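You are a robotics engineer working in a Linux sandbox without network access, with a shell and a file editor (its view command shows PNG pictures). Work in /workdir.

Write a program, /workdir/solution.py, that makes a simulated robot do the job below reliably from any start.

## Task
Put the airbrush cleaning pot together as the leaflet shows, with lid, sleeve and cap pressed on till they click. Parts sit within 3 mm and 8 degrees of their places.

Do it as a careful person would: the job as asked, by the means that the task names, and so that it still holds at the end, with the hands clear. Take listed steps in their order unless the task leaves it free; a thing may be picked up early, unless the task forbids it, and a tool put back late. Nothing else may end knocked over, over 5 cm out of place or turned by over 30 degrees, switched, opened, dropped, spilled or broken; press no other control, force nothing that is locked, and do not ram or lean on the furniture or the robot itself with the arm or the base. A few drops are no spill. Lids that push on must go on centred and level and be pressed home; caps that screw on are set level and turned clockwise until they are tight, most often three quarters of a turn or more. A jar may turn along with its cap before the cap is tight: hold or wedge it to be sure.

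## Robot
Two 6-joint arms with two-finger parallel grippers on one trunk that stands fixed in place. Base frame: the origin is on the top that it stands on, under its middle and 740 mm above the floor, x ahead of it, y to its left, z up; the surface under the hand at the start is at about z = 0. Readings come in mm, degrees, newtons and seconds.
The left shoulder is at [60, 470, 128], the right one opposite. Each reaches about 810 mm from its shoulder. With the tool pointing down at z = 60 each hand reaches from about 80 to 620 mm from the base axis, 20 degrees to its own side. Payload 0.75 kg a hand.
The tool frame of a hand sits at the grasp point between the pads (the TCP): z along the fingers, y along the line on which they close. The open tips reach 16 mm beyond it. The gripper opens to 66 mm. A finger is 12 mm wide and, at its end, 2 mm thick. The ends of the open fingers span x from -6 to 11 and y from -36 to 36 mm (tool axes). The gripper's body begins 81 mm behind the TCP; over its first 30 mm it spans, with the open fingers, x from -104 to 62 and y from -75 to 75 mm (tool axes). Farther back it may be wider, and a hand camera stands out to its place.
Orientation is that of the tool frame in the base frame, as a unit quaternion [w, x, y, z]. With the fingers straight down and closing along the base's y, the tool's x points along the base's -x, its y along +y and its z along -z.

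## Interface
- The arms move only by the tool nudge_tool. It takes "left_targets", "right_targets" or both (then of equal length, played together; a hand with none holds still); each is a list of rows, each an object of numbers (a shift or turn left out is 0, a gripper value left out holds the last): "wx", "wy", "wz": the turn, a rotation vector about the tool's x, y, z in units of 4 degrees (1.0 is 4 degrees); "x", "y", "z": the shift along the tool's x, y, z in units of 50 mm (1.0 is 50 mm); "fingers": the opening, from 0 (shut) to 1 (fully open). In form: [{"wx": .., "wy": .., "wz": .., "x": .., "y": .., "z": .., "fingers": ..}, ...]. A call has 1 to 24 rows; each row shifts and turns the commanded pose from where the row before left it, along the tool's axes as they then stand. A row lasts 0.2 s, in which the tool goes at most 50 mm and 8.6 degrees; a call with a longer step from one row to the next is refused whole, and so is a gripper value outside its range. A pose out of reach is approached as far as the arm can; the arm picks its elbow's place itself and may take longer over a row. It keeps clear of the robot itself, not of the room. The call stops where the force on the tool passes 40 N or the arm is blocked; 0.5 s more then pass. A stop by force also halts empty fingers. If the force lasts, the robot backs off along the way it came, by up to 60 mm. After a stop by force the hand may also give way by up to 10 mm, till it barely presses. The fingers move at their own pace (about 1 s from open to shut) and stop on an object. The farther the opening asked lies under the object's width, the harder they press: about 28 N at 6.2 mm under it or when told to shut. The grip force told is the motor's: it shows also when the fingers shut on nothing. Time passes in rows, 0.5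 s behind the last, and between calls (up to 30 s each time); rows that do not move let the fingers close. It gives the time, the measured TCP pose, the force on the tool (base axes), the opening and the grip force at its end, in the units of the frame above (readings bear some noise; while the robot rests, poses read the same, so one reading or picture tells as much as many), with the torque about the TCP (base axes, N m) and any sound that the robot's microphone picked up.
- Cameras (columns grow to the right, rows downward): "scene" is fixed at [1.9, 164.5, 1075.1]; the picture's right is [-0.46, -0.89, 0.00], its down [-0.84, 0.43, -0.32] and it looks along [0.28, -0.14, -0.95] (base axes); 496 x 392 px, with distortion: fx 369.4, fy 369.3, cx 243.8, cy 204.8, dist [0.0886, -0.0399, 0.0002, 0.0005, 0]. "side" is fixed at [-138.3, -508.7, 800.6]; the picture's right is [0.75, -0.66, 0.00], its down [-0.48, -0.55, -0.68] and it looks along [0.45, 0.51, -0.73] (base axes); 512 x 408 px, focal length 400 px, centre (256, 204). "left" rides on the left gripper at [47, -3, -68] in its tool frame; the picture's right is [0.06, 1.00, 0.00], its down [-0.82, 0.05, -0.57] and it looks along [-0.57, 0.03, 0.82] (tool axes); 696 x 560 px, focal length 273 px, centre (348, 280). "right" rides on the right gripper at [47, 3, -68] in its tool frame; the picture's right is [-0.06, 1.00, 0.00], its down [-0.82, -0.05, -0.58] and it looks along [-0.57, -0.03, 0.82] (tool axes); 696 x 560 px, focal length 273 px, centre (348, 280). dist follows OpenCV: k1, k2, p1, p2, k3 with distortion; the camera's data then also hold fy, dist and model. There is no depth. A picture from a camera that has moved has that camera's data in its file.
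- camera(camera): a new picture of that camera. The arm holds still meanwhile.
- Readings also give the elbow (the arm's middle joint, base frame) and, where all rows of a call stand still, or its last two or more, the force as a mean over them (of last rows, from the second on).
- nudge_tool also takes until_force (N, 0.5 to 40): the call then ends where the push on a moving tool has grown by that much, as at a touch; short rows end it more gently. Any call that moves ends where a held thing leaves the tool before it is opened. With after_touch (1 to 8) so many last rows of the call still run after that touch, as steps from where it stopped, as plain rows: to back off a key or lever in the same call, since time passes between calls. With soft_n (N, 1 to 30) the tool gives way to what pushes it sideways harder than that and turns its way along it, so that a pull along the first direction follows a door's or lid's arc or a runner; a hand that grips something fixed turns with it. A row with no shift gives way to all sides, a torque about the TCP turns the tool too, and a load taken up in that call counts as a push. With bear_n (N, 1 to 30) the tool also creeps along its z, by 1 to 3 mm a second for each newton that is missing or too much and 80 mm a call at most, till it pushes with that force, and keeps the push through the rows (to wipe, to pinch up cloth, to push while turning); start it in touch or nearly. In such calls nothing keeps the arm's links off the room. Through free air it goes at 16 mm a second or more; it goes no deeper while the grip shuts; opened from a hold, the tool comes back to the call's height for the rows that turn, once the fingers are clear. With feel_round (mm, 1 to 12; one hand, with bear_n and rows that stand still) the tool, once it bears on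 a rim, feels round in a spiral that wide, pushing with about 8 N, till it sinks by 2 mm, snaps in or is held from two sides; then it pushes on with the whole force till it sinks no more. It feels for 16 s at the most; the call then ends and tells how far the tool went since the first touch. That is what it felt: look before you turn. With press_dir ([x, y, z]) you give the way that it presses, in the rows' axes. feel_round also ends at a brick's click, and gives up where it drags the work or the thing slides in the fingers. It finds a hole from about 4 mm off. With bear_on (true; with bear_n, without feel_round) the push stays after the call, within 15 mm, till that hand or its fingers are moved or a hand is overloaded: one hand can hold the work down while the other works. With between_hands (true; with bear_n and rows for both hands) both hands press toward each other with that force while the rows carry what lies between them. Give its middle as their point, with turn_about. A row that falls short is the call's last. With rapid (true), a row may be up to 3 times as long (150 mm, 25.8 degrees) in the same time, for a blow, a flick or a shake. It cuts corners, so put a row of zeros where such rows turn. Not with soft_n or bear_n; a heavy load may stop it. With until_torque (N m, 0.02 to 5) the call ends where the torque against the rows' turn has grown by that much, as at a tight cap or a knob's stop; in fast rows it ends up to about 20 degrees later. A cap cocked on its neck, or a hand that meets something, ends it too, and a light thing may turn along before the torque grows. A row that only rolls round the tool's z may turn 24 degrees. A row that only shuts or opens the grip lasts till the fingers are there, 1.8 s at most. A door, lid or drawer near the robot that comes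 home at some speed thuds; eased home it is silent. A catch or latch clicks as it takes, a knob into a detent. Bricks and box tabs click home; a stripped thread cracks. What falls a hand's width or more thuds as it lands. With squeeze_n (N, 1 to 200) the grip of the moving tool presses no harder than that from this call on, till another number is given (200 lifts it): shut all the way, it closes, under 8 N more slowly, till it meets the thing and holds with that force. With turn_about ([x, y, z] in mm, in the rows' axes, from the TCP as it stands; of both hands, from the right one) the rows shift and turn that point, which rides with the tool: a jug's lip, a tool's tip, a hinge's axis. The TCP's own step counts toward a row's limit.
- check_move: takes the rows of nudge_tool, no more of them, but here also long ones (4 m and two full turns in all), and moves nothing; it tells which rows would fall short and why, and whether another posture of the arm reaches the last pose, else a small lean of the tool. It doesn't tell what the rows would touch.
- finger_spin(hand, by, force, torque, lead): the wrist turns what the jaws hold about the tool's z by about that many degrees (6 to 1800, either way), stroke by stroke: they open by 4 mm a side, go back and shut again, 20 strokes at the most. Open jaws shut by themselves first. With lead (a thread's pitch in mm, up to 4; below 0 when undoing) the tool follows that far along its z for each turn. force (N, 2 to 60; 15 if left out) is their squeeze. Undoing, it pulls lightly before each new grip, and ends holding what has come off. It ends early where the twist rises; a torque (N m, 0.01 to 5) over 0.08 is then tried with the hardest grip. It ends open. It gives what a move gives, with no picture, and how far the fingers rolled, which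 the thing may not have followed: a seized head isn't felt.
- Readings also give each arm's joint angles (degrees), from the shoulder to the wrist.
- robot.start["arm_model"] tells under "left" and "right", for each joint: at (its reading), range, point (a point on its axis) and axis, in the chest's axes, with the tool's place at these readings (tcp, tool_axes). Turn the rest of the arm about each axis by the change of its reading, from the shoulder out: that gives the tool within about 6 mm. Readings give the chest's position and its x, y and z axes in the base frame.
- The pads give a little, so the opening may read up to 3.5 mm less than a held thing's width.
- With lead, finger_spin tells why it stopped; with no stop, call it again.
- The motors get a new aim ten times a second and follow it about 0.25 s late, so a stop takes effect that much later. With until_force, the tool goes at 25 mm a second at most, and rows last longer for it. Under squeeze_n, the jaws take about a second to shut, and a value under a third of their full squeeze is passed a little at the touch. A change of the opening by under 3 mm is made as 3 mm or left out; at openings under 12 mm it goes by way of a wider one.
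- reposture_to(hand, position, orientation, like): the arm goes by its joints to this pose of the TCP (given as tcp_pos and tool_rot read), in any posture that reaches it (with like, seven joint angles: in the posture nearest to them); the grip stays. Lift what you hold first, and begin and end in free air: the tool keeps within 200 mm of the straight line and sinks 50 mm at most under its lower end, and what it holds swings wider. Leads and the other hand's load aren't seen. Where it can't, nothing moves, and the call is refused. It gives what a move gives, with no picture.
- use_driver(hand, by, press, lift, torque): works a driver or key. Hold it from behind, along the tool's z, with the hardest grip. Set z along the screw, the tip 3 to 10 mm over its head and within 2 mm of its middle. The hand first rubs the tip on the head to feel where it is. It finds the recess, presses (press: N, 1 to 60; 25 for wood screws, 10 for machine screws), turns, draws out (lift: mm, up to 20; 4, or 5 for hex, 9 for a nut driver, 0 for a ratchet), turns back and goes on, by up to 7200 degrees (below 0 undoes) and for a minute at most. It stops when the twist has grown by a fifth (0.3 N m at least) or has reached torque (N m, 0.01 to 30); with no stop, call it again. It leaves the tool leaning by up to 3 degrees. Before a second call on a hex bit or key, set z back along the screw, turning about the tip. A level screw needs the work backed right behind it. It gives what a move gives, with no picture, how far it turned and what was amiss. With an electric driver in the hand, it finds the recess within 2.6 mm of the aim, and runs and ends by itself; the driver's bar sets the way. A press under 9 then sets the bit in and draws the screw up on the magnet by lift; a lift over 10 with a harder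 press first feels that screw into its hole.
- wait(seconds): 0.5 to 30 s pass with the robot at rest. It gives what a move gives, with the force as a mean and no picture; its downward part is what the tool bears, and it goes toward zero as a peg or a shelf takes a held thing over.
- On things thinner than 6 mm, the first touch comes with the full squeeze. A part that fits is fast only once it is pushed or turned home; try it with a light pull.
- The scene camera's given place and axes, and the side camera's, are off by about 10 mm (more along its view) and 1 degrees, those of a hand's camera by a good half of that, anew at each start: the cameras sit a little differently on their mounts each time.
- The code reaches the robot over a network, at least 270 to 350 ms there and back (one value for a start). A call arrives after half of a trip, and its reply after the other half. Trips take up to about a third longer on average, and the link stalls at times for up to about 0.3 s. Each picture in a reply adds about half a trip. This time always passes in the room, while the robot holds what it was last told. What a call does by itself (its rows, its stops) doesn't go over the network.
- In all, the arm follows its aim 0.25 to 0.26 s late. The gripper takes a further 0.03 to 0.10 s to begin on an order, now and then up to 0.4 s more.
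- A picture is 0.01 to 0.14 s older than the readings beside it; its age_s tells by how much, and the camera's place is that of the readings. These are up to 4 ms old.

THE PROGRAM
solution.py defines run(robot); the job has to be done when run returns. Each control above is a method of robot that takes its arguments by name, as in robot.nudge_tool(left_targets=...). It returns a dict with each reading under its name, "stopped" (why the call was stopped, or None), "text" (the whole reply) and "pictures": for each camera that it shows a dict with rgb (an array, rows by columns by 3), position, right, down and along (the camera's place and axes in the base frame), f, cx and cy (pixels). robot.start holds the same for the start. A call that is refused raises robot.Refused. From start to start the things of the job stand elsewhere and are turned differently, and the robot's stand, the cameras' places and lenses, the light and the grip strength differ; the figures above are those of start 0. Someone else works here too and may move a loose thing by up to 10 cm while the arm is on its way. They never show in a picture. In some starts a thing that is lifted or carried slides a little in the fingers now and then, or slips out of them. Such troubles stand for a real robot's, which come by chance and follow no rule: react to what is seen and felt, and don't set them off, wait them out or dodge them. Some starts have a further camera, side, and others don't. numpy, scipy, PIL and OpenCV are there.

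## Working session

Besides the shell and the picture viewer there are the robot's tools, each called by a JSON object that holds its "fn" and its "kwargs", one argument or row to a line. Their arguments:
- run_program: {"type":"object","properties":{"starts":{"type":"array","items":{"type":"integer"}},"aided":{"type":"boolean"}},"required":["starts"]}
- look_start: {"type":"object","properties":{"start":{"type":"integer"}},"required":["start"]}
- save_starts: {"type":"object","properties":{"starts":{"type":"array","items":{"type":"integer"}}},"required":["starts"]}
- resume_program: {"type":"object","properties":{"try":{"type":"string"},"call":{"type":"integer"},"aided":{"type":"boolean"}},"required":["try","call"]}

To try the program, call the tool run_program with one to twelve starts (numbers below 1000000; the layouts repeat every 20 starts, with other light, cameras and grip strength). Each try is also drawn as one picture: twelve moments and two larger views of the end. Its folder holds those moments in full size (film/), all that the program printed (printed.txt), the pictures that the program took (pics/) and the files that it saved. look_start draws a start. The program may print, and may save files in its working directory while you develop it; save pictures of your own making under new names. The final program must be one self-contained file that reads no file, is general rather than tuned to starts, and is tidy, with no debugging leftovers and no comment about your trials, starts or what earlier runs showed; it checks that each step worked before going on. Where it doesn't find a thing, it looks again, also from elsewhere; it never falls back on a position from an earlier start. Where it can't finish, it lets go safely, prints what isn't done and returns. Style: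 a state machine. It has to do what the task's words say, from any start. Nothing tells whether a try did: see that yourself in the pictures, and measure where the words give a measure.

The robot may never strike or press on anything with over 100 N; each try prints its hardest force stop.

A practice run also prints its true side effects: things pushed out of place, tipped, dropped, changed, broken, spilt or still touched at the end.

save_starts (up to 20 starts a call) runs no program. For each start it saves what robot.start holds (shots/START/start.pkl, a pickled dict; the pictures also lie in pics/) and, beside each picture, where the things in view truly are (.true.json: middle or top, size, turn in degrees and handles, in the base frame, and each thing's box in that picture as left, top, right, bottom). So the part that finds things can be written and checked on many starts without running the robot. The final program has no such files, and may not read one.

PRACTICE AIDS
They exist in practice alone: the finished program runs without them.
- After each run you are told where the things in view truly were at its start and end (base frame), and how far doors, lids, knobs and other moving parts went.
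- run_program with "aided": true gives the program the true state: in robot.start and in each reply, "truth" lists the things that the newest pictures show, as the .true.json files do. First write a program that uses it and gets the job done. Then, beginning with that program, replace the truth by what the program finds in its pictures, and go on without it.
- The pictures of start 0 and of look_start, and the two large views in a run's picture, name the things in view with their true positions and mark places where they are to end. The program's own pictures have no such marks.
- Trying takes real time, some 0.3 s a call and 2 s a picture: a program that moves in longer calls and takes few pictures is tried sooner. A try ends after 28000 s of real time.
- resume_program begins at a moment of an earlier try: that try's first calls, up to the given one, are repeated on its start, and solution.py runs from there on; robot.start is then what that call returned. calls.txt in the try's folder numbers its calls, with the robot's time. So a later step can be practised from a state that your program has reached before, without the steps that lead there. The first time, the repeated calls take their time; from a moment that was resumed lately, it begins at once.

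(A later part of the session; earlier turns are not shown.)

View /workdir/my/m0.png

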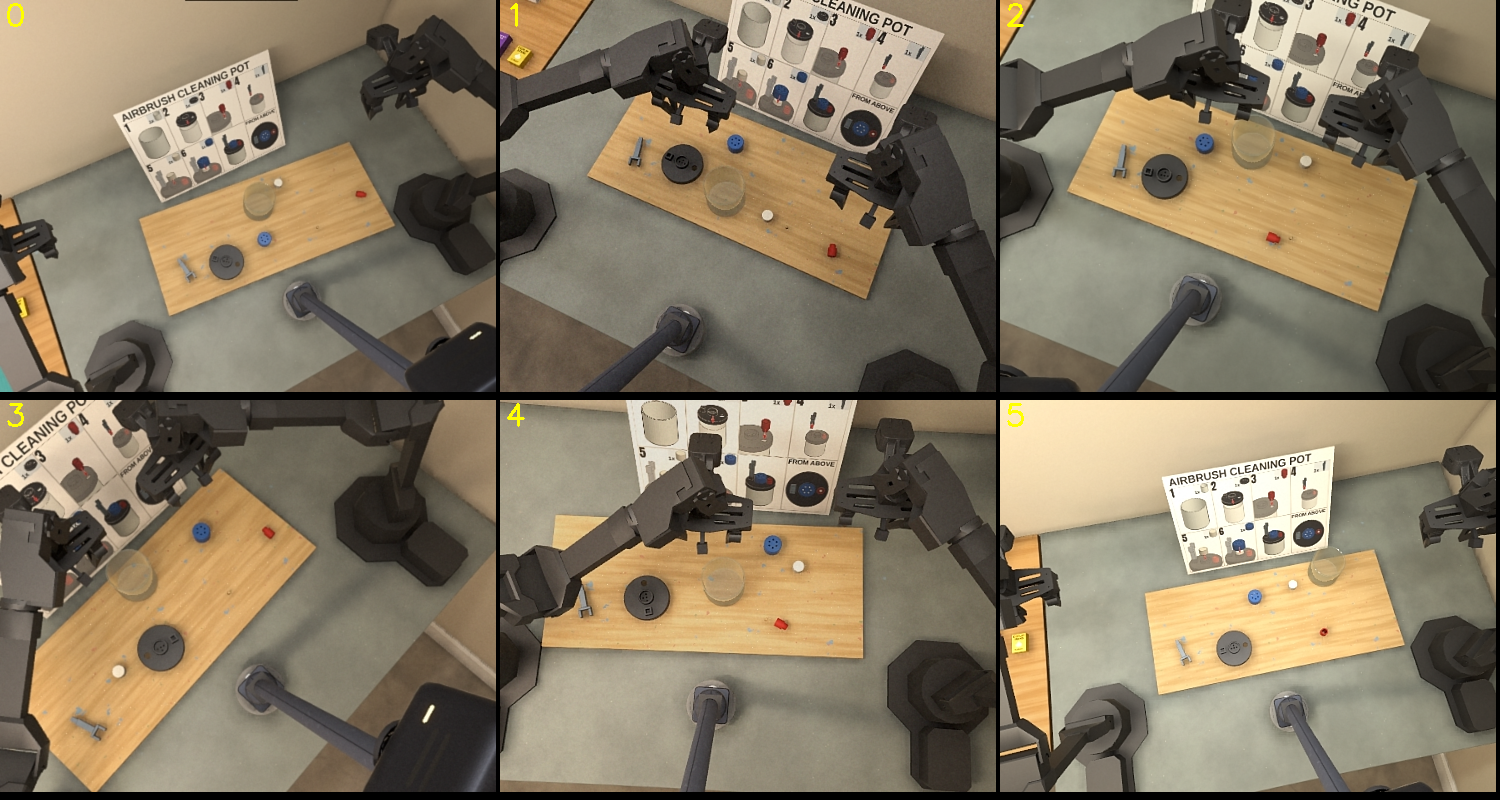

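View /workdir/my/m6.png

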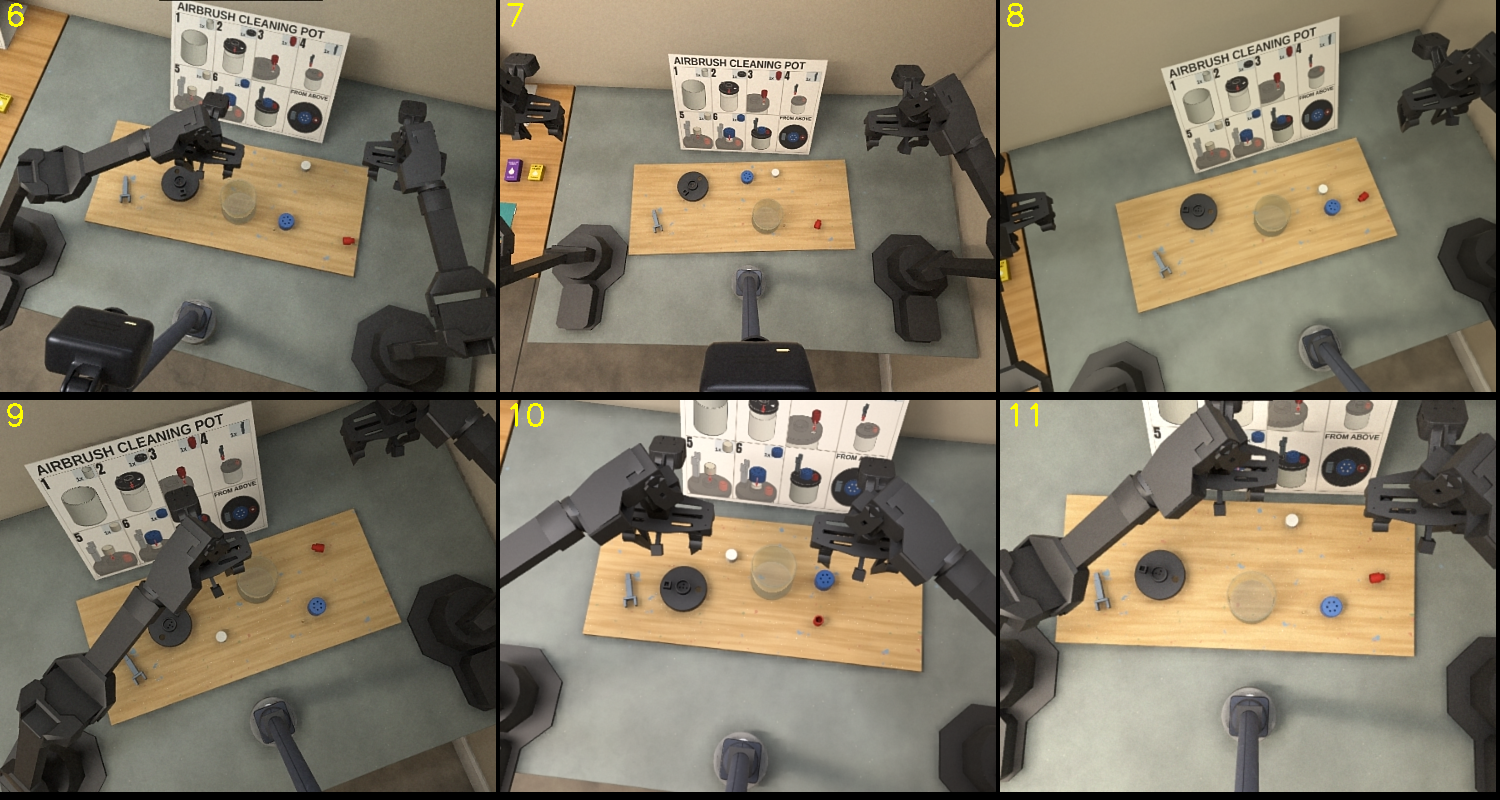

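View /workdir/my/m12.png

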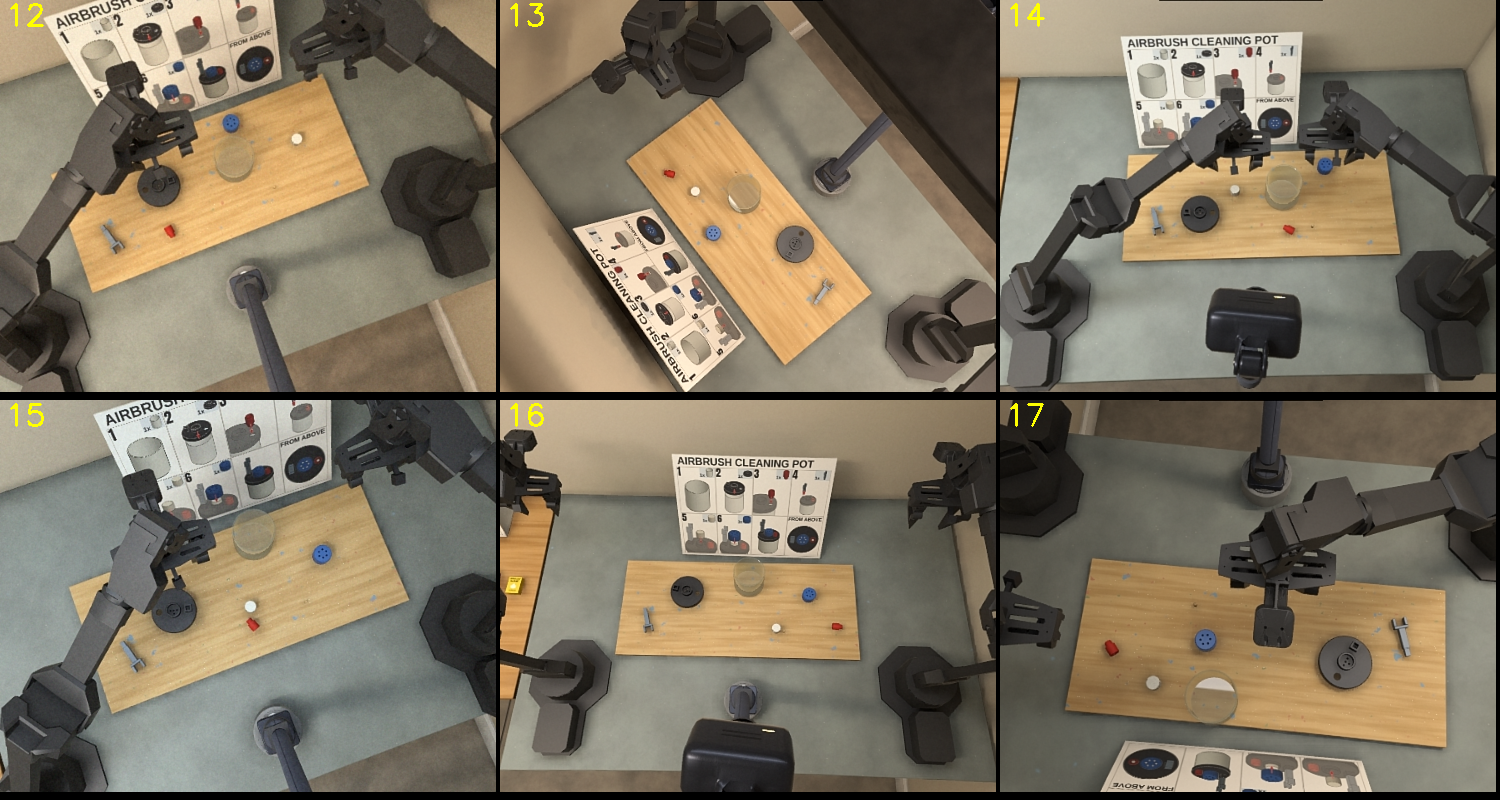

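{"fn": "look_start", "kwargs": {
  "start": 10
}}

```text
time: 0.0
left_tcp_pos: [321.2, 149.5, 251.6]
left_tool_rot: [-0.004, 0.001, 1.0, 0.005]
left_wrist_force: [-0.4, 0.5, -0.6]
left_torque: [-0.03, -0.03, 0.02]
left_grip_width: 66.0
left_grip_force: 0.1
left_joint angles: [50.8, 11.7, 0.0, 70.3, 0.1, 98.8, 50.7]
left_elbow: [134.9, 377.9, 409.9]
right_tcp_pos: [325.6, -140.2, 251.8]
right_tool_rot: [-0.004, 0.0, 1.0, -0.005]
right_wrist_force: [-0.3, 0.5, 0.4]
right_torque: [0.0, 0.01, 0.04]
right_grip_width: 66.0
right_grip_force: 0.1
right_joint angles: [51.2, 13.9, 0.0, 67.2, 0.0, 99.7, 51.1]
right_elbow: [141.1, -369.0, 405.0]
chest position: [-0.0, 0.2, 128.1]
chest axes: [[1.0, 0.0, 0.0], [0.0, 1.0, 0.0], [0.0, 0.0, 1.0]]
pictures: runs/002_start10/pics/000_scene.png, runs/002_start10/pics/000_right.png, runs/002_start10/pics/000_left.png, runs/002_start10/pics/000_side.png
```

```bash
cd /workdir; python3 -c "
import pickle,cv2,numpy as np
r=[]
for i in (1,10,4,17):
    s=pickle.load(open(f'shots/{i}/start.pkl','rb'))
    r.append(np.hstack([s['pictures'][c]['rgb'][::-1,::-1] for c in ('left','right')]))
cv2.imwrite('my/a.png',np.vstack(r[:2])[:,:,::-1]);cv2.imwrite('my/b.png',np.vstack(r[2:])[:,:,::-1])
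"
```

```text
(no output)
```

View /workdir/my/a.png

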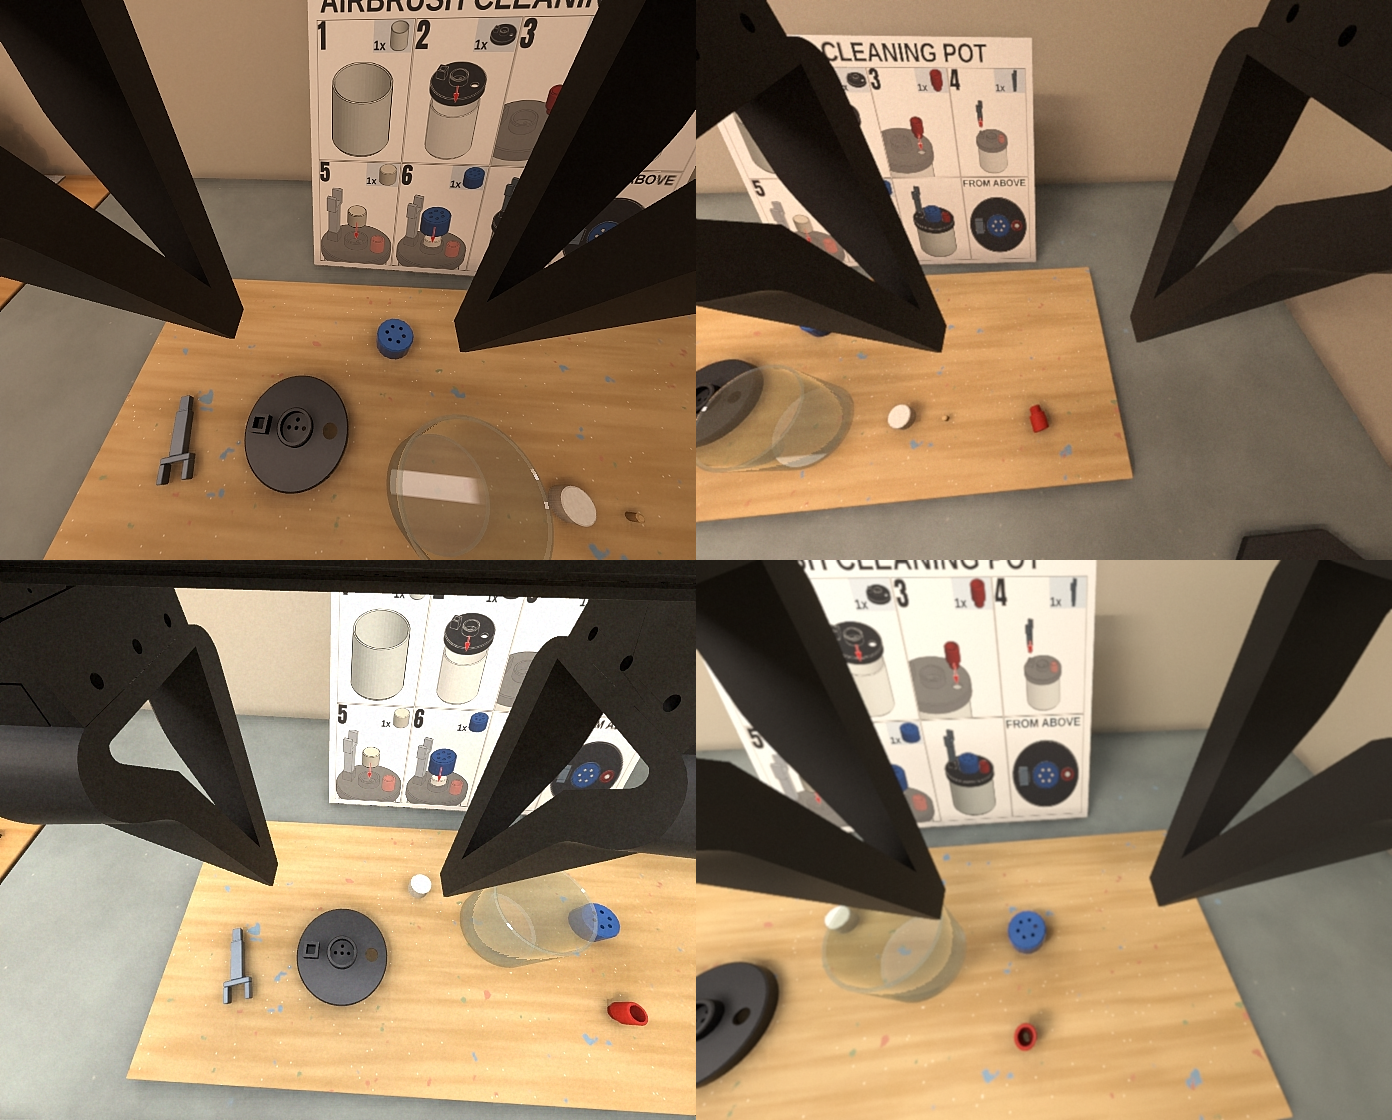

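View /workdir/runs/002_start10/pics/000_left.png

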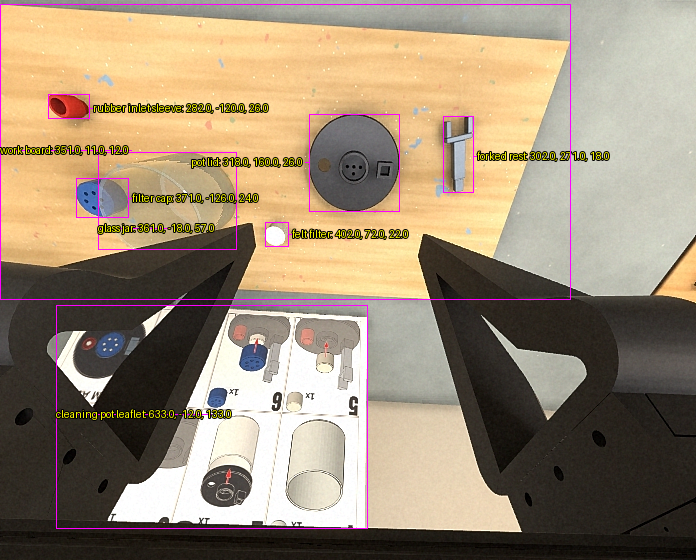

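```bash
cd /workdir; python3 -c "
import pickle,cv2,numpy as np
s=pickle.load(open('shots/10/start.pkl','rb'))
a=s['pictures']['left']['rgb'][::-1,::-1]
s=pickle.load(open('shots/1/start.pkl','rb'))
b=s['pictures']['left']['rgb'][::-1,::-1]
c=s['pictures']['right']['rgb'][::-1,::-1]
up=lambda x:cv2.resize(x,None,fx=4,fy=4,interpolation=cv2.INTER_CUBIC)
cv2.imwrite('my/a.png',np.hstack([up(a[330:460,210:400]),up(a[130:260,330:520])])[:,:,::-1])
"; ls runs/*
```

```text
pics
```

View /workdir/my/a.png

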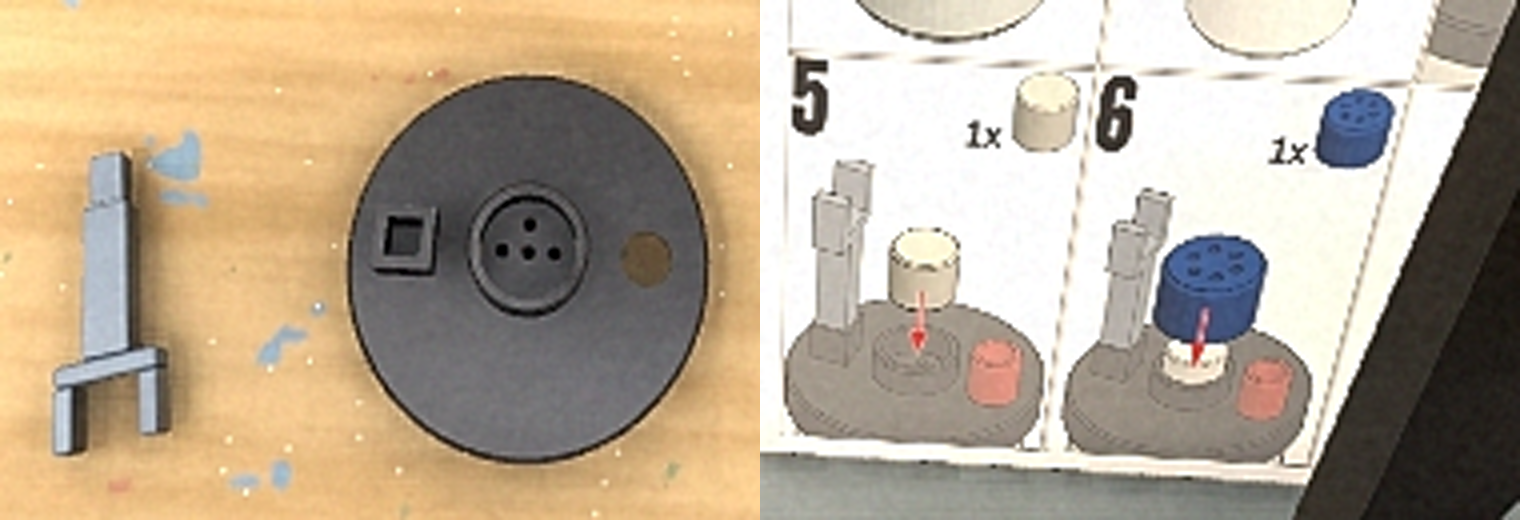

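```bash
cd /workdir; cat > my/base.py <<'E'
import numpy as np, pickle, os, time
from scipy.spatial.transform import Rotation as Rot
np.set_printoptions(precision=2, suppress=True, linewidth=160)
def quat2R(q): return Rot.from_quat([q[1],q[2],q[3],q[0]]).as_matrix()
def R2quat(R):
    q=Rot.from_matrix(R).as_quat(); return [float(q[3]),float(q[0]),float(q[1]),float(q[2])]
def rv(v): return Rot.from_rotvec(np.radians(v)).as_matrix()
def lg(R): return np.degrees(Rot.from_matrix(R).as_rotvec())
DOWN=np.diag([-1.,1,-1])
def ori(yaw=0,pitch=0,roll=0): return rv([0,0,yaw])@DOWN@rv([0,pitch,0])@rv([roll,0,0])
class Bot:
    def __init__(s,robot):
        s.r=robot; s.last=robot.start; s.log=[]
        s.cmd={h:s.pose(h) for h in ('left','right')}
    def pose(s,h): return np.array(s.last[h+'_tcp_pos']),quat2R(s.last[h+'_tool_rot'])
    def rows(s,p0,R0,p1,R1,step=30,turn=6):
        w=lg(R0.T@R1); n=int(max(1,np.ceil(np.linalg.norm(p1-p0)/step),np.ceil(np.linalg.norm(w)/turn)))
        out=[];R=R0
        for i in range(n):
            d=R.T@(p1-p0)/n/50; ww=w/n/4
            out.append(dict(x=d[0],y=d[1],z=d[2],wx=ww[0],wy=ww[1],wz=ww[2])); R=R@rv(w/n)
        return [{k:float(v) for k,v in r.items()} for r in out]
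    def nudge(s,h,rows,**kw):
        for i in range(0,len(rows),24):
            s.last=s.r.nudge_tool(**{h+'_targets':rows[i:i+24]},**kw)
            if s.last['stopped']: print('STOP',s.last['stopped']); break
        return s.last
    def go(s,h,p,R,frm='meas',**kw):
        p=np.array(p,float)
        p0,R0=s.pose(h) if frm=='meas' else s.cmd[h]
        s.nudge(h,s.rows(p0,R0,p,R),**kw); s.cmd[h]=(p,R)
        q,Q=s.pose(h); print('go',h,p,'err',q-p,lg(Q@R.T),'F',s.last[h+'_wrist_force'],'t',s.last['time'])
    def grip(s,h,mm,**kw):
        s.nudge(h,[dict(fingers=mm/66)],**kw); print('grip',mm,s.last[h+'_grip_width'],s.last[h+'_grip_force'])
    def shot(s,c,tag=''):
        s.last=s.r.camera(camera=c); s.log.append((tag,c,s.last)); return s.last['pictures'][c]
    def save(s): pickle.dump(s.log,open('log.pkl','wb'))
E
cat > my/e1.py <<'E'
def run(robot):
    b=Bot(robot)
    print(os.getcwd(), os.path.exists('/workdir/my'), os.cpu_count(), [a for a in dir(robot) if a[0]!='_'])
    T={t['name']:t for t in robot.start['truth']}
    print(robot.start['truth'][0])
    lid=np.array(T['pot lid']['centre']); rest=np.array(T['forked rest']['centre'])
    b.go('right',[300,-300,250],ori())
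    print(b.last['text']); print(b.last.keys(), b.last['pictures'].keys())
    b.go('left',[lid[0],lid[1],150],ori())
    for i in range(3):
        b.nudge('left',[dict(x=0)]); print(b.pose('left')[0])
    for i in range(3):
        b.go('left',[lid[0],lid[1],150],ori())
    b.shot('left','lid150'); print(b.last['text'])
    for d in [(1,0,0)]*5+[(-1,0,0)]*5+[(0,1,0)]*5+[(0,-1,0)]*5+[(0,0,1)]*5+[(0,0,-1)]*5:
        b.nudge('left',[dict(x=d[0]/50,y=d[1]/50,z=d[2]/50)]); print(d,b.pose('left')[0],lg(b.pose('left')[1]@DOWN.T),b.last['left_wrist_force'],b.last['left_joint angles'])
    b.go('left',[lid[0],lid[1],75],ori()); b.shot('left','lid75')
    for g in (45,30,15,0):
        b.grip('left',g); b.shot('left','g%d'%g)
    b.grip('left',66)
    b.go('left',[rest[0],rest[1],60],ori()); b.shot('left','rest')
    b.save()
E
cat my/base.py my/e1.py > solution.py
```

```text
(no output)
```

{"fn": "run_program", "kwargs": {
  "starts": [10],
  "aided": true
}}

```text
start 10: the program ran to its end; ended at 54 s after 52 calls; force stops 0; side effects: none; picture: runs/003_start10/film.png
truly, at the start (base frame, mm): glass jar middle [361.0, -18.0, 57.0], turned 101.0 degrees; forked rest middle [302.0, 271.0, 18.0], turned -164.0 degrees; felt filter middle [402.0, 72.0, 22.0], turned -23.0 degrees; pot lid middle [318.0, 160.0, 26.0], turned -89.0 degrees; rubber inlet sleeve middle [282.0, -120.0, 26.0], turned -89.0 degrees; filter cap middle [371.0, -126.0, 24.0], turned 159.0 degrees; work board middle [351.0, 11.0, 12.0], turned -89.0 degrees; cleaning pot leaflet middle [633.0, -12.0, 133.0], turned -90.0 degrees
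truly, at the end (base frame, mm): glass jar middle [361.0, -18.0, 57.0], turned 101.0 degrees; forked rest middle [302.0, 271.0, 18.0], turned -164.0 degrees; felt filter middle [402.0, 72.0, 22.0], turned -23.0 degrees; pot lid middle [318.0, 160.0, 26.0], turned -89.0 degrees; rubber inlet sleeve middle [282.0, -120.0, 26.0], turned -89.0 degrees; filter cap middle [371.0, -126.0, 24.0], turned 159.0 degrees; work board middle [351.0, 11.0, 12.0], turned -89.0 degrees; display stand box middle [422.0, 674.0, 8.0], turned -92.0 degrees; cleaning pot leaflet middle [633.0, -12.0, 133.0], turned -90.0 degrees
-1, 0, 0) [316.  162.4 149.5] [0.   0.11 0.  ] [-0.5, -0.9, -2.6] [50.2, 9.4, 0.0, 93.1, 0.1, 77.6, 50.1]
(0, 1, 0) [316.2 162.4 149.8] [0. 0. 0.] [0.5, -2.2, -3.6] [50.2, 9.4, 0.0, 93.1, 0.1, 77.6, 50.1]
(0, 1, 0) [316.7 162.6 150.1] [0. 0. 0.] [2.9, -4.0, -3.2] [50.1, 9.4, 0.0, 93.1, 0.1, 77.6, 50.0]
(0, 1, 0) [317.6 163.4 150.2] [ 0.    0.   -0.11] [5.7, -7.1, -0.9] [49.9, 9.3, 0.0, 93.1, 0.1, 77.6, 49.8]
(0, 1, 0) [317.9 163.8 150.3] [ 0.    0.   -0.11] [9.0, -11.9, 1.5] [49.9, 9.3, 0.0, 93.1, 0.1, 77.6, 49.7]
(0, 1, 0) [317.6 164.7 149.8] [ 0.11  0.11 -0.11] [8.8, -11.3, 3.5] [49.8, 9.3, 0.0, 93.3, 0.1, 77.6, 49.7]
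(0, -1, 0) [317.8 165.1 149.8] [ 0.11  0.11 -0.11] [8.3, -9.9, 1.1] [49.8, 9.2, 0.0, 93.3, 0.1, 77.6, 49.6]
(0, -1, 0) [317.7 165.2 149.8] [ 0.    0.11 -0.11] [7.3, -8.2, 1.1] [49.8, 9.2, 0.0, 93.3, 0.1, 77.6, 49.6]
(0, -1, 0) [317.5 165.1 149.9] [0.   0.11 0.  ] [4.8, -3.6, -1.0] [49.8, 9.2, 0.0, 93.3, 0.1, 77.6, 49.7]
(0, -1, 0) [317.3 164.9 150.1] [0.   0.11 0.  ] [0.1, 1.9, -4.6] [49.8, 9.2, 0.0, 93.3, 0.1, 77.6, 49.7]
(0, -1, 0) [317.2 164.2 150.4] [0. 0. 0.] [-1.7, 4.4, -4.3] [49.9, 9.2, 0.0, 93.3, 0.1, 77.6, 49.8]
(0, 0, 1) [317.1 163.9 150.6] [-0.11  0.    0.  ] [1.7, -1.1, -0.4] [49.9, 9.1, 0.0, 93.3, 0.1, 77.6, 49.8]
(0, 0, 1) [317.2 163.8 150.8] [-0.11  0.    0.  ] [0.8, 0.1, -1.9] [49.9, 9.1, 0.0, 93.3, 0.1, 77.5, 49.8]
(0, 0, 1) [317.7 162.9 150.8] [-0.34 -0.34  0.  ] [2.8, -3.0, 1.4] [50.0, 9.1, 0.0, 93.2, 0.1, 77.2, 49.9]
(0, 0, 1) [317.8 161.3 150.8] [-0.69 -0.46  0.  ] [5.9, -5.9, 3.1] [50.1, 9.1, 0.0, 93.3, 0.1, 76.8, 50.1]
(0, 0, 1) [317.7 161.4 150.6] [-0.69 -0.46  0.  ] [3.9, -4.7, 2.3] [50.1, 9.1, 0.0, 93.3, 0.1, 76.8, 50.1]
(0, 0, -1) [317.6 161.4 150.5] [-0.57 -0.46  0.  ] [5.6, -6.6, 2.7] [50.1, 9.1, 0.0, 93.4, 0.1, 76.8, 50.1]
(0, 0, -1) [317.5 161.5 150.4] [-0.57 -0.46  0.  ] [4.3, -5.4, 0.2] [50.1, 9.1, 0.0, 93.4, 0.1, 76.8, 50.1]
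(0, 0, -1) [317.3 161.9 150.3] [-0.46 -0.46  0.  ] [1.7, -2.5, -1.9] [50.1, 9.1, 0.0, 93.4, 0.1, 76.9, 50.1]
(0, 0, -1) [317.1 162.2 150.5] [-0.46 -0.46  0.  ] [-1.1, 1.7, -4.6] [50.1, 9.1, 0.0, 93.4, 0.1, 77.0, 50.1]
(0, 0, -1) [316.6 162.7 150.6] [-0.34 -0.23  0.  ] [-1.3, 1.8, -5.4] [50.1, 9.0, 0.0, 93.4, 0.1, 77.2, 50.1]
go left [318. 160.  75.] err [ 2.3 -1.8 13.4] [-1.26 -1.15  0.11] F [2.8, -2.4, 5.1] t 42.4
grip 45 45.0 0.1
grip 30 30.0 0.1
grip 15 15.0 0.1
grip 0 0.0 25.6
grip 66 66.0 0.1
go left [302. 271.  60.] err [-1.1 -3.8 -6.5] [0.92 1.26 0.34] F [9.3, -8.7, -1.1] t 52.9
```

```bash
cd /workdir; ls -la runs/003_start10 runs/003_start10/pics; head -70 runs/003_start10/printed.txt | cut -c1-260
```

```text
runs/003_start10:
total 9128
drwxr-xr-x 4 agent agent    4096 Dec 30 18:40 .
drwxr-xr-x 4 agent agent    4096 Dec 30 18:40 ..
-rw-r--r-- 1 agent agent    1046 Jan  1  1970 calls.txt
drwxr-xr-x 2 agent agent    4096 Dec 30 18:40 film
-rw-r--r-- 1 agent agent 1112136 Jan  1  1970 film.png
-rw-r--r-- 1 agent agent 8196211 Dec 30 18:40 log.pkl
drwxr-xr-x 2 agent agent    4096 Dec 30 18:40 pics
-rw-r--r-- 1 agent agent    5375 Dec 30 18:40 printed.txt
-rw-r--r-- 1 agent agent    3201 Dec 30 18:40 solution.py

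runs/003_start10/pics:
total 5968
drwxr-xr-x 2 agent agent   4096 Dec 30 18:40 .
drwxr-xr-x 4 agent agent   4096 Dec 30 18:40 ..
-rw-r--r-- 1 agent agent    195 Jan  1  1970 000_left.json
-rw-r--r-- 1 agent agent 635286 Jan  1  1970 000_left.png
-rw-r--r-- 1 agent agent    196 Jan  1  1970 000_right.json
-rw-r--r-- 1 agent agent 457171 Jan  1  1970 000_right.png
-rw-r--r-- 1 agent agent    271 Jan  1  1970 000_scene.json
-rw-r--r-- 1 agent agent 246292 Jan  1  1970 000_scene.png
-rw-r--r-- 1 agent agent    194 Jan  1  1970 000_side.json
-rw-r--r-- 1 agent agent 335104 Jan  1  1970 000_side.png
-rw-r--r-- 1 agent agent    194 Jan  1  1970 010_left.json
-rw-r--r-- 1 agent agent 631227 Jan  1  1970 010_left.png
-rw-r--r-- 1 agent agent    196 Jan  1  1970 049_left.json
-rw-r--r-- 1 agent agent 628898 Jan  1  1970 049_left.png
-rw-r--r-- 1 agent agent    196 Jan  1  1970 051_left.json
-rw-r--r-- 1 agent agent 623965 Jan  1  1970 051_left.png
-rw-r--r-- 1 agent agent    195 Jan  1  1970 053_left.json
-rw-r--r-- 1 agent agent 620496 Jan  1  1970 053_left.png
-rw-r--r-- 1 agent agent    196 Jan  1  1970 055_left.json
-rw-r--r-- 1 agent agent 620170 Jan  1  1970 055_left.png
-rw-r--r-- 1 agent agent    195 Jan  1  1970 058_left.json
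-rw-r--r-- 1 agent agent 622077 Jan  1  1970 058_left.png
-rw-r--r-- 1 agent agent    194 Jan  1  1970 062_left.json
-rw-r--r-- 1 agent agent 613901 Jan  1  1970 062_left.png
/workdir/runs/003_start10 True 2 ['Refused', 'start']
{'name': 'glass jar', 'centre': [361.0, -18.0, 57.0], 'size': [88.0, 88.0, 90.0], 'yaw': 101.0, 'tilt': 0, 'foot_top_z': [12.0, 102.0]}
go right [ 300. -300.  250.] err [ 1.4  3.4 -1. ] [-0.23  0.34 -0.23] F [8.5, 6.6, 5.5] t 1.9
time: 1.9
left_tcp_pos: [321.2, 149.5, 251.7]
left_tool_rot: [-0.004, 0.0, 1.0, 0.005]
left_wrist_force: [-1.4, 1.8, -2.9]
left_torque: [-0.13, -0.15, 0.03]
left_grip_width: 66.0
left_grip_force: 0.1
left_joint angles: [50.8, 11.7, 0.0, 70.3, 0.1, 98.8, 50.7]
left_elbow: [134.9, 377.9, 409.9]
right_tcp_pos: [301.4, -296.6, 249.0]
right_tool_rot: [-0.003, 0.002, 1.0, -0.002]
right_wrist_force: [8.5, 6.6, 5.5]
right_torque: [-0.21, 0.16, 0.0]
right_grip_width: 66.0
right_grip_force: 0.0
right_joint angles: [35.6, -11.4, 0.0, 98.6, 0.1, 93.3, 35.8]
right_elbow: [58.9, -470.9, 433.9]
right joints allow a turn about the tool's z of: [140.0, -210.0]
chest position: [-0.0, 0.2, 128.1]
chest axes: [[1.0, 0.0, 0.0], [0.0, 1.0, 0.0], [0.0, 0.0, 1.0]]
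dict_keys(['stopped', 'text', 'time', 'left_tcp_pos', 'left_tool_rot', 'left_wrist_force', 'left_torque', 'left_grip_width', 'left_grip_force', 'left_joint angles', 'left_elbow', 'right_tcp_pos', 'right_tool_rot', 'right_wrist_force', 'right_torque', 'right_gr
go left [318. 160. 150.] err [ 1.2 -2.9 -5. ] [ 0.69  0.57 -0.11] F [9.8, -12.7, 3.3] t 3.6
[319.1 157.4 143.8]
[319.  157.6 143.8]
[319.  157.8 143.8]
go left [318. 160. 150.] err [-0.1  0.   0.2] [ 0.11  0.11 -0.11] F [8.6, -11.7, 2.0] t 7.6
go left [318. 160. 150.] err [-0.3  0.3  0.2] [0.11 0.11 0.  ] F [9.9, -11.9, 2.0] t 8.7
go left [318. 160. 150.] err [-0.4  0.5  0.2] [0.11 0.11 0.  ] F [8.3, -10.7, 3.1] t 9.7
taken
(1, 0, 0) [317.6 160.6 150.1] [0.11 0.11 0.  ] [7.6, -10.1, 1.6] [50.2, 9.8, 0.0, 92.5, 0.1, 77.9, 50.1]
(1, 0, 0) [317.5 160.7 150.1] [0.11 0.11 0.  ] [9.5, -11.8, 2.8] [50.2, 9.8, 0.0, 92.5, 0.1, 77.9, 50.1]
(1, 0, 0) [317.3 160.9 150.1] [0.11 0.11 0.  ] [10.2, -12.6, 2.5] [50.2, 9.7, 0.0, 92.5, 0.1, 77.9, 50.1]
(1, 0, 0) [316.4 161.3 150.1] [0.11 0.11 0.  ] [10.3, -10.6, 2.8] [50.3, 9.6, 0.0, 92.7, 0.1, 77.8, 50.2]
(1, 0, 0) [314.5 160.7 149. ] [0.11 0.11 0.  ] [10.4, -11.6, 3.1] [50.5, 9.5, 0.0, 93.0, 0.1, 77.6, 50.4]
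(-1, 0, 0) [314.3 160.8 149. ] [ 0.11  0.11 -0.11] [7.0, -9.5, -0.3] [50.5, 9.5, 0.0, 93.1, 0.1, 77.6, 50.4]
(-1, 0, 0) [314.2 160.9 149.1] [ 0.11  0.11 -0.11] [4.5, -8.1, -1.3] [50.5, 9.5, 0.0, 93.1, 0.1, 77.6, 50.4]
(-1, 0, 0) [314.5 161.2 149.3] [ 0.11  0.11 -0.11] [3.6, -6.0, -1.6] [50.5, 9.4, 0.0, 93.1, 0.1, 77.6, 50.3]
(-1, 0, 0) [315.2 161.9 149.4] [ 0.11  0.11 -0.11] [0.6, -2.3, -3.2] [50.3, 9.4, 0.0, 93.1, 0.1, 77.6, 50.2]
(-1, 0, 0) [316.  162.4 149.5] [0.   0.11 0.  ] [-0.5, -0.9, -2.6] [50.2, 9.4, 0.0, 93.1, 0.1, 77.6, 50.1]
(0, 1, 0) [316.2 162.4 149.8] [0. 0. 0.] [0.5, -2.2, -3.6] [50.2, 9.4, 0.0, 93.1, 0.1, 77.6, 50.1]
(0, 1, 0) [316.7 162.6 150.1] [0. 0. 0.] [2.9, -4.0, -3.2] [50.1, 9.4, 0.0, 93.1, 0.1, 77.6, 50.0]
(0, 1, 0) [317.6 163.4 150.2] [ 0.    0.   -0.11] [5.7, -7.1, -0.9] [49.9, 9.3, 0.0, 93.1, 0.1, 77.6, 49.8]
(0, 1, 0) [317.9 163.8 150.3] [ 0.    0.   -0.11] [9.0, -11.9, 1.5] [49.9, 9.3, 0.0, 93.1, 0.1, 77.6, 49.7]
(0, 1, 0) [317.6 164.7 149.8] [ 0.11  0.11 -0.11] [8.8, -11.3, 3.5] [49.8, 9.3, 0.0, 93.3, 0.1, 77.6, 49.7]
(0, -1, 0) [317.8 165.1 149.8] [ 0.11  0.11 -0.11] [8.3, -9.9, 1.1] [49.8, 9.2, 0.0, 93.3, 0.1, 77.6, 49.6]
(0, -1, 0) [317.7 165.2 149.8] [ 0.    0.11 -0.11] [7.3, -8.2, 1.1] [49.8, 9.2, 0.0, 93.3, 0.1, 77.6, 49.6]
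(0, -1, 0) [317.5 165.1 149.9] [0.   0.11 0.  ] [4.8, -3.6, -1.0] [49.8, 9.2, 0.0, 93.3, 0.1, 77.6, 49.7]
(0, -1, 0) [317.3 164.9 150.1] [0.   0.11 0.  ] [0.1, 1.9, -4.6] [49.8, 9.2, 0.0, 93.3, 0.1, 77.6, 49.7]
(0, -1, 0) [317.2 164.2 150.4] [0. 0. 0.] [-1.7, 4.4, -4.3] [49.9, 9.2, 0.0, 93.3, 0.1, 77.6, 49.8]
(0, 0, 1) [317.1 163.9 150.6] [-0.11  0.    0.  ] [1.7, -1.1, -0.4] [49.9, 9.1, 0.0, 93.3, 0.1, 77.6, 49.8]
(0, 0, 1) [317.2 163.8 150.8] [-0.11  0.    0.  ] [0.8, 0.1, -1.9] [49.9, 9.1, 0.0, 93.3, 0.1, 77.5, 49.8]
(0, 0, 1) [317.7 162.9 150.8] [-0.34 -0.34  0.  ] [2.8, -3.0, 1.4] [50.0, 9.1, 0.0, 93.2, 0.1, 77.2, 49.9]
(0, 0, 1) [317.8 161.3 150.8] [-0.69 -0.46  0.  ] [5.9, -5.9, 3.1] [50.1, 9.1, 0.0, 93.3, 0.1, 76.8, 50.1]
(0, 0, 1) [317.7 161.4 150.6] [-0.69 -0.46  0.  ] [3.9, -4.7, 2.3] [50.1, 9.1, 0.0, 93.3, 0.1, 76.8, 50.1]
(0, 0, -1) [317.6 161.4 150.5] [-0.57 -0.46  0.  ] [5.6, -6.6, 2.7] [50.1, 9.1, 0.0, 93.4, 0.1, 76.8, 50.1]
(0, 0, -1) [317.5 161.5 150.4] [-0.57 -0.46  0.  ] [4.3, -5.4, 0.2] [50.1, 9.1, 0.0, 93.4, 0.1, 76.8, 50.1]
(0, 0, -1) [317.3 161.9 150.3] [-0.46 -0.46  0.  ] [1.7, -2.5, -1.9] [50.1, 9.1, 0.0, 93.4, 0.1, 76.9, 50.1]
(0, 0, -1) [317.1 162.2 150.5] [-0.46 -0.46  0.  ] [-1.1, 1.7, -4.6] [50.1, 9.1, 0.0, 93.4, 0.1, 77.0, 50.1]
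(0, 0, -1) [316.6 162.7 150.6] [-0.34 -0.23  0.  ] [-1.3, 1.8, -5.4] [50.1, 9.0, 0.0, 93.4, 0.1, 77.2, 50.1]
go left [318. 160.  75.] err [ 2.3 -1.8 13.4] [-1.26 -1.15  0.11] F [2.8, -2.4, 5.1] t 42.4
grip 45 45.0 0.1
grip 30 30.0 0.1
grip 15 15.0 0.1
grip 0 0.0 25.6
grip 66 66.0 0.1
go left [302. 271.  60.] err [-1.1 -3.8 -6.5] [0.92 1.26 0.34] F [9.3, -8.7, -1.1] t 52.9
```

```bash
cd /workdir; python3 -c "
import pickle,cv2,numpy as np
L=pickle.load(open('runs/003_start10/log.pkl','rb'))
ims=[l[2]['pictures']['left']['rgb'][::-1,::-1] for l in L]
cv2.imwrite('my/a.png',np.vstack([np.hstack([ims[1],ims[3]]),np.hstack([ims[5],ims[6]])])[:,:,::-1])
print(L[1][2].keys()); print(L[1][2]['truth'])
"; cat runs/003_start10/calls.txt | head -20
```

```text
dict_keys(['stopped', 'text', 'taken', 'truth', 'pictures'])
[{'name': 'glass jar', 'centre': [361.0, -18.0, 57.0], 'size': [88.0, 88.0, 90.0], 'yaw': 101.0, 'tilt': 0, 'foot_top_z': [12.0, 102.0]}, {'name': 'forked rest', 'centre': [302.0, 271.0, 18.0], 'size': [12.0, 26.0, 72.0], 'yaw': -164.0, 'tilt': 90, 'foot_top_z': [12.0, 24.0]}, {'name': 'felt filter', 'centre': [402.0, 72.0, 22.0], 'size': [24.0, 24.0, 20.0], 'yaw': -23.0, 'tilt': 0, 'foot_top_z': [12.0, 32.0]}, {'name': 'pot lid', 'centre': [318.0, 160.0, 26.0], 'size': [97.0, 97.0, 28.0], 'yaw': -89.0, 'tilt': 0, 'foot_top_z': [12.0, 40.0]}, {'name': 'rubber inlet sleeve', 'centre': [282.0, -120.0, 26.0], 'size': [19.0, 18.0, 27.0], 'yaw': -89.0, 'tilt': 0, 'foot_top_z': [12.0, 39.0]}, {'name': 'filter cap', 'centre': [371.0, -126.0, 24.0], 'size': [39.0, 39.0, 24.0], 'yaw': 159.0, 'tilt': 0, 'foot_top_z': [12.0, 36.0]}, {'name': 'work board', 'centre': [351.0, 11.0, 12.0], 'size': [680.0, 290.0, 24.0], 'yaw': -89.0, 'tilt': 0, 'foot_top_z': [0.0, 24.0]}, {'name':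 'cleaning pot leaflet', 'centre': [633.0, -12.0, 133.0], 'size': [420.0, 193.0, 265.0], 'yaw': -90.0, 'tilt': 0, 'foot_top_z': [0.0, 265.0]}]
1 1.9 s nudge_tool
2 3.6 s nudge_tool
3 4.6 s nudge_tool
4 5.6 s nudge_tool
5 6.6 s nudge_tool
6 7.6 s nudge_tool
7 8.7 s nudge_tool
8 9.7 s nudge_tool
9 9.9 s camera
10 11.1 s nudge_tool
11 12.2 s nudge_tool
12 13.2 s nudge_tool
13 14.2 s nudge_tool
14 15.2 s nudge_tool
15 16.2 s nudge_tool
16 17.2 s nudge_tool
17 18.3 s nudge_tool
18 19.4 s nudge_tool
19 20.4 s nudge_tool
20 21.4 s nudge_tool
```

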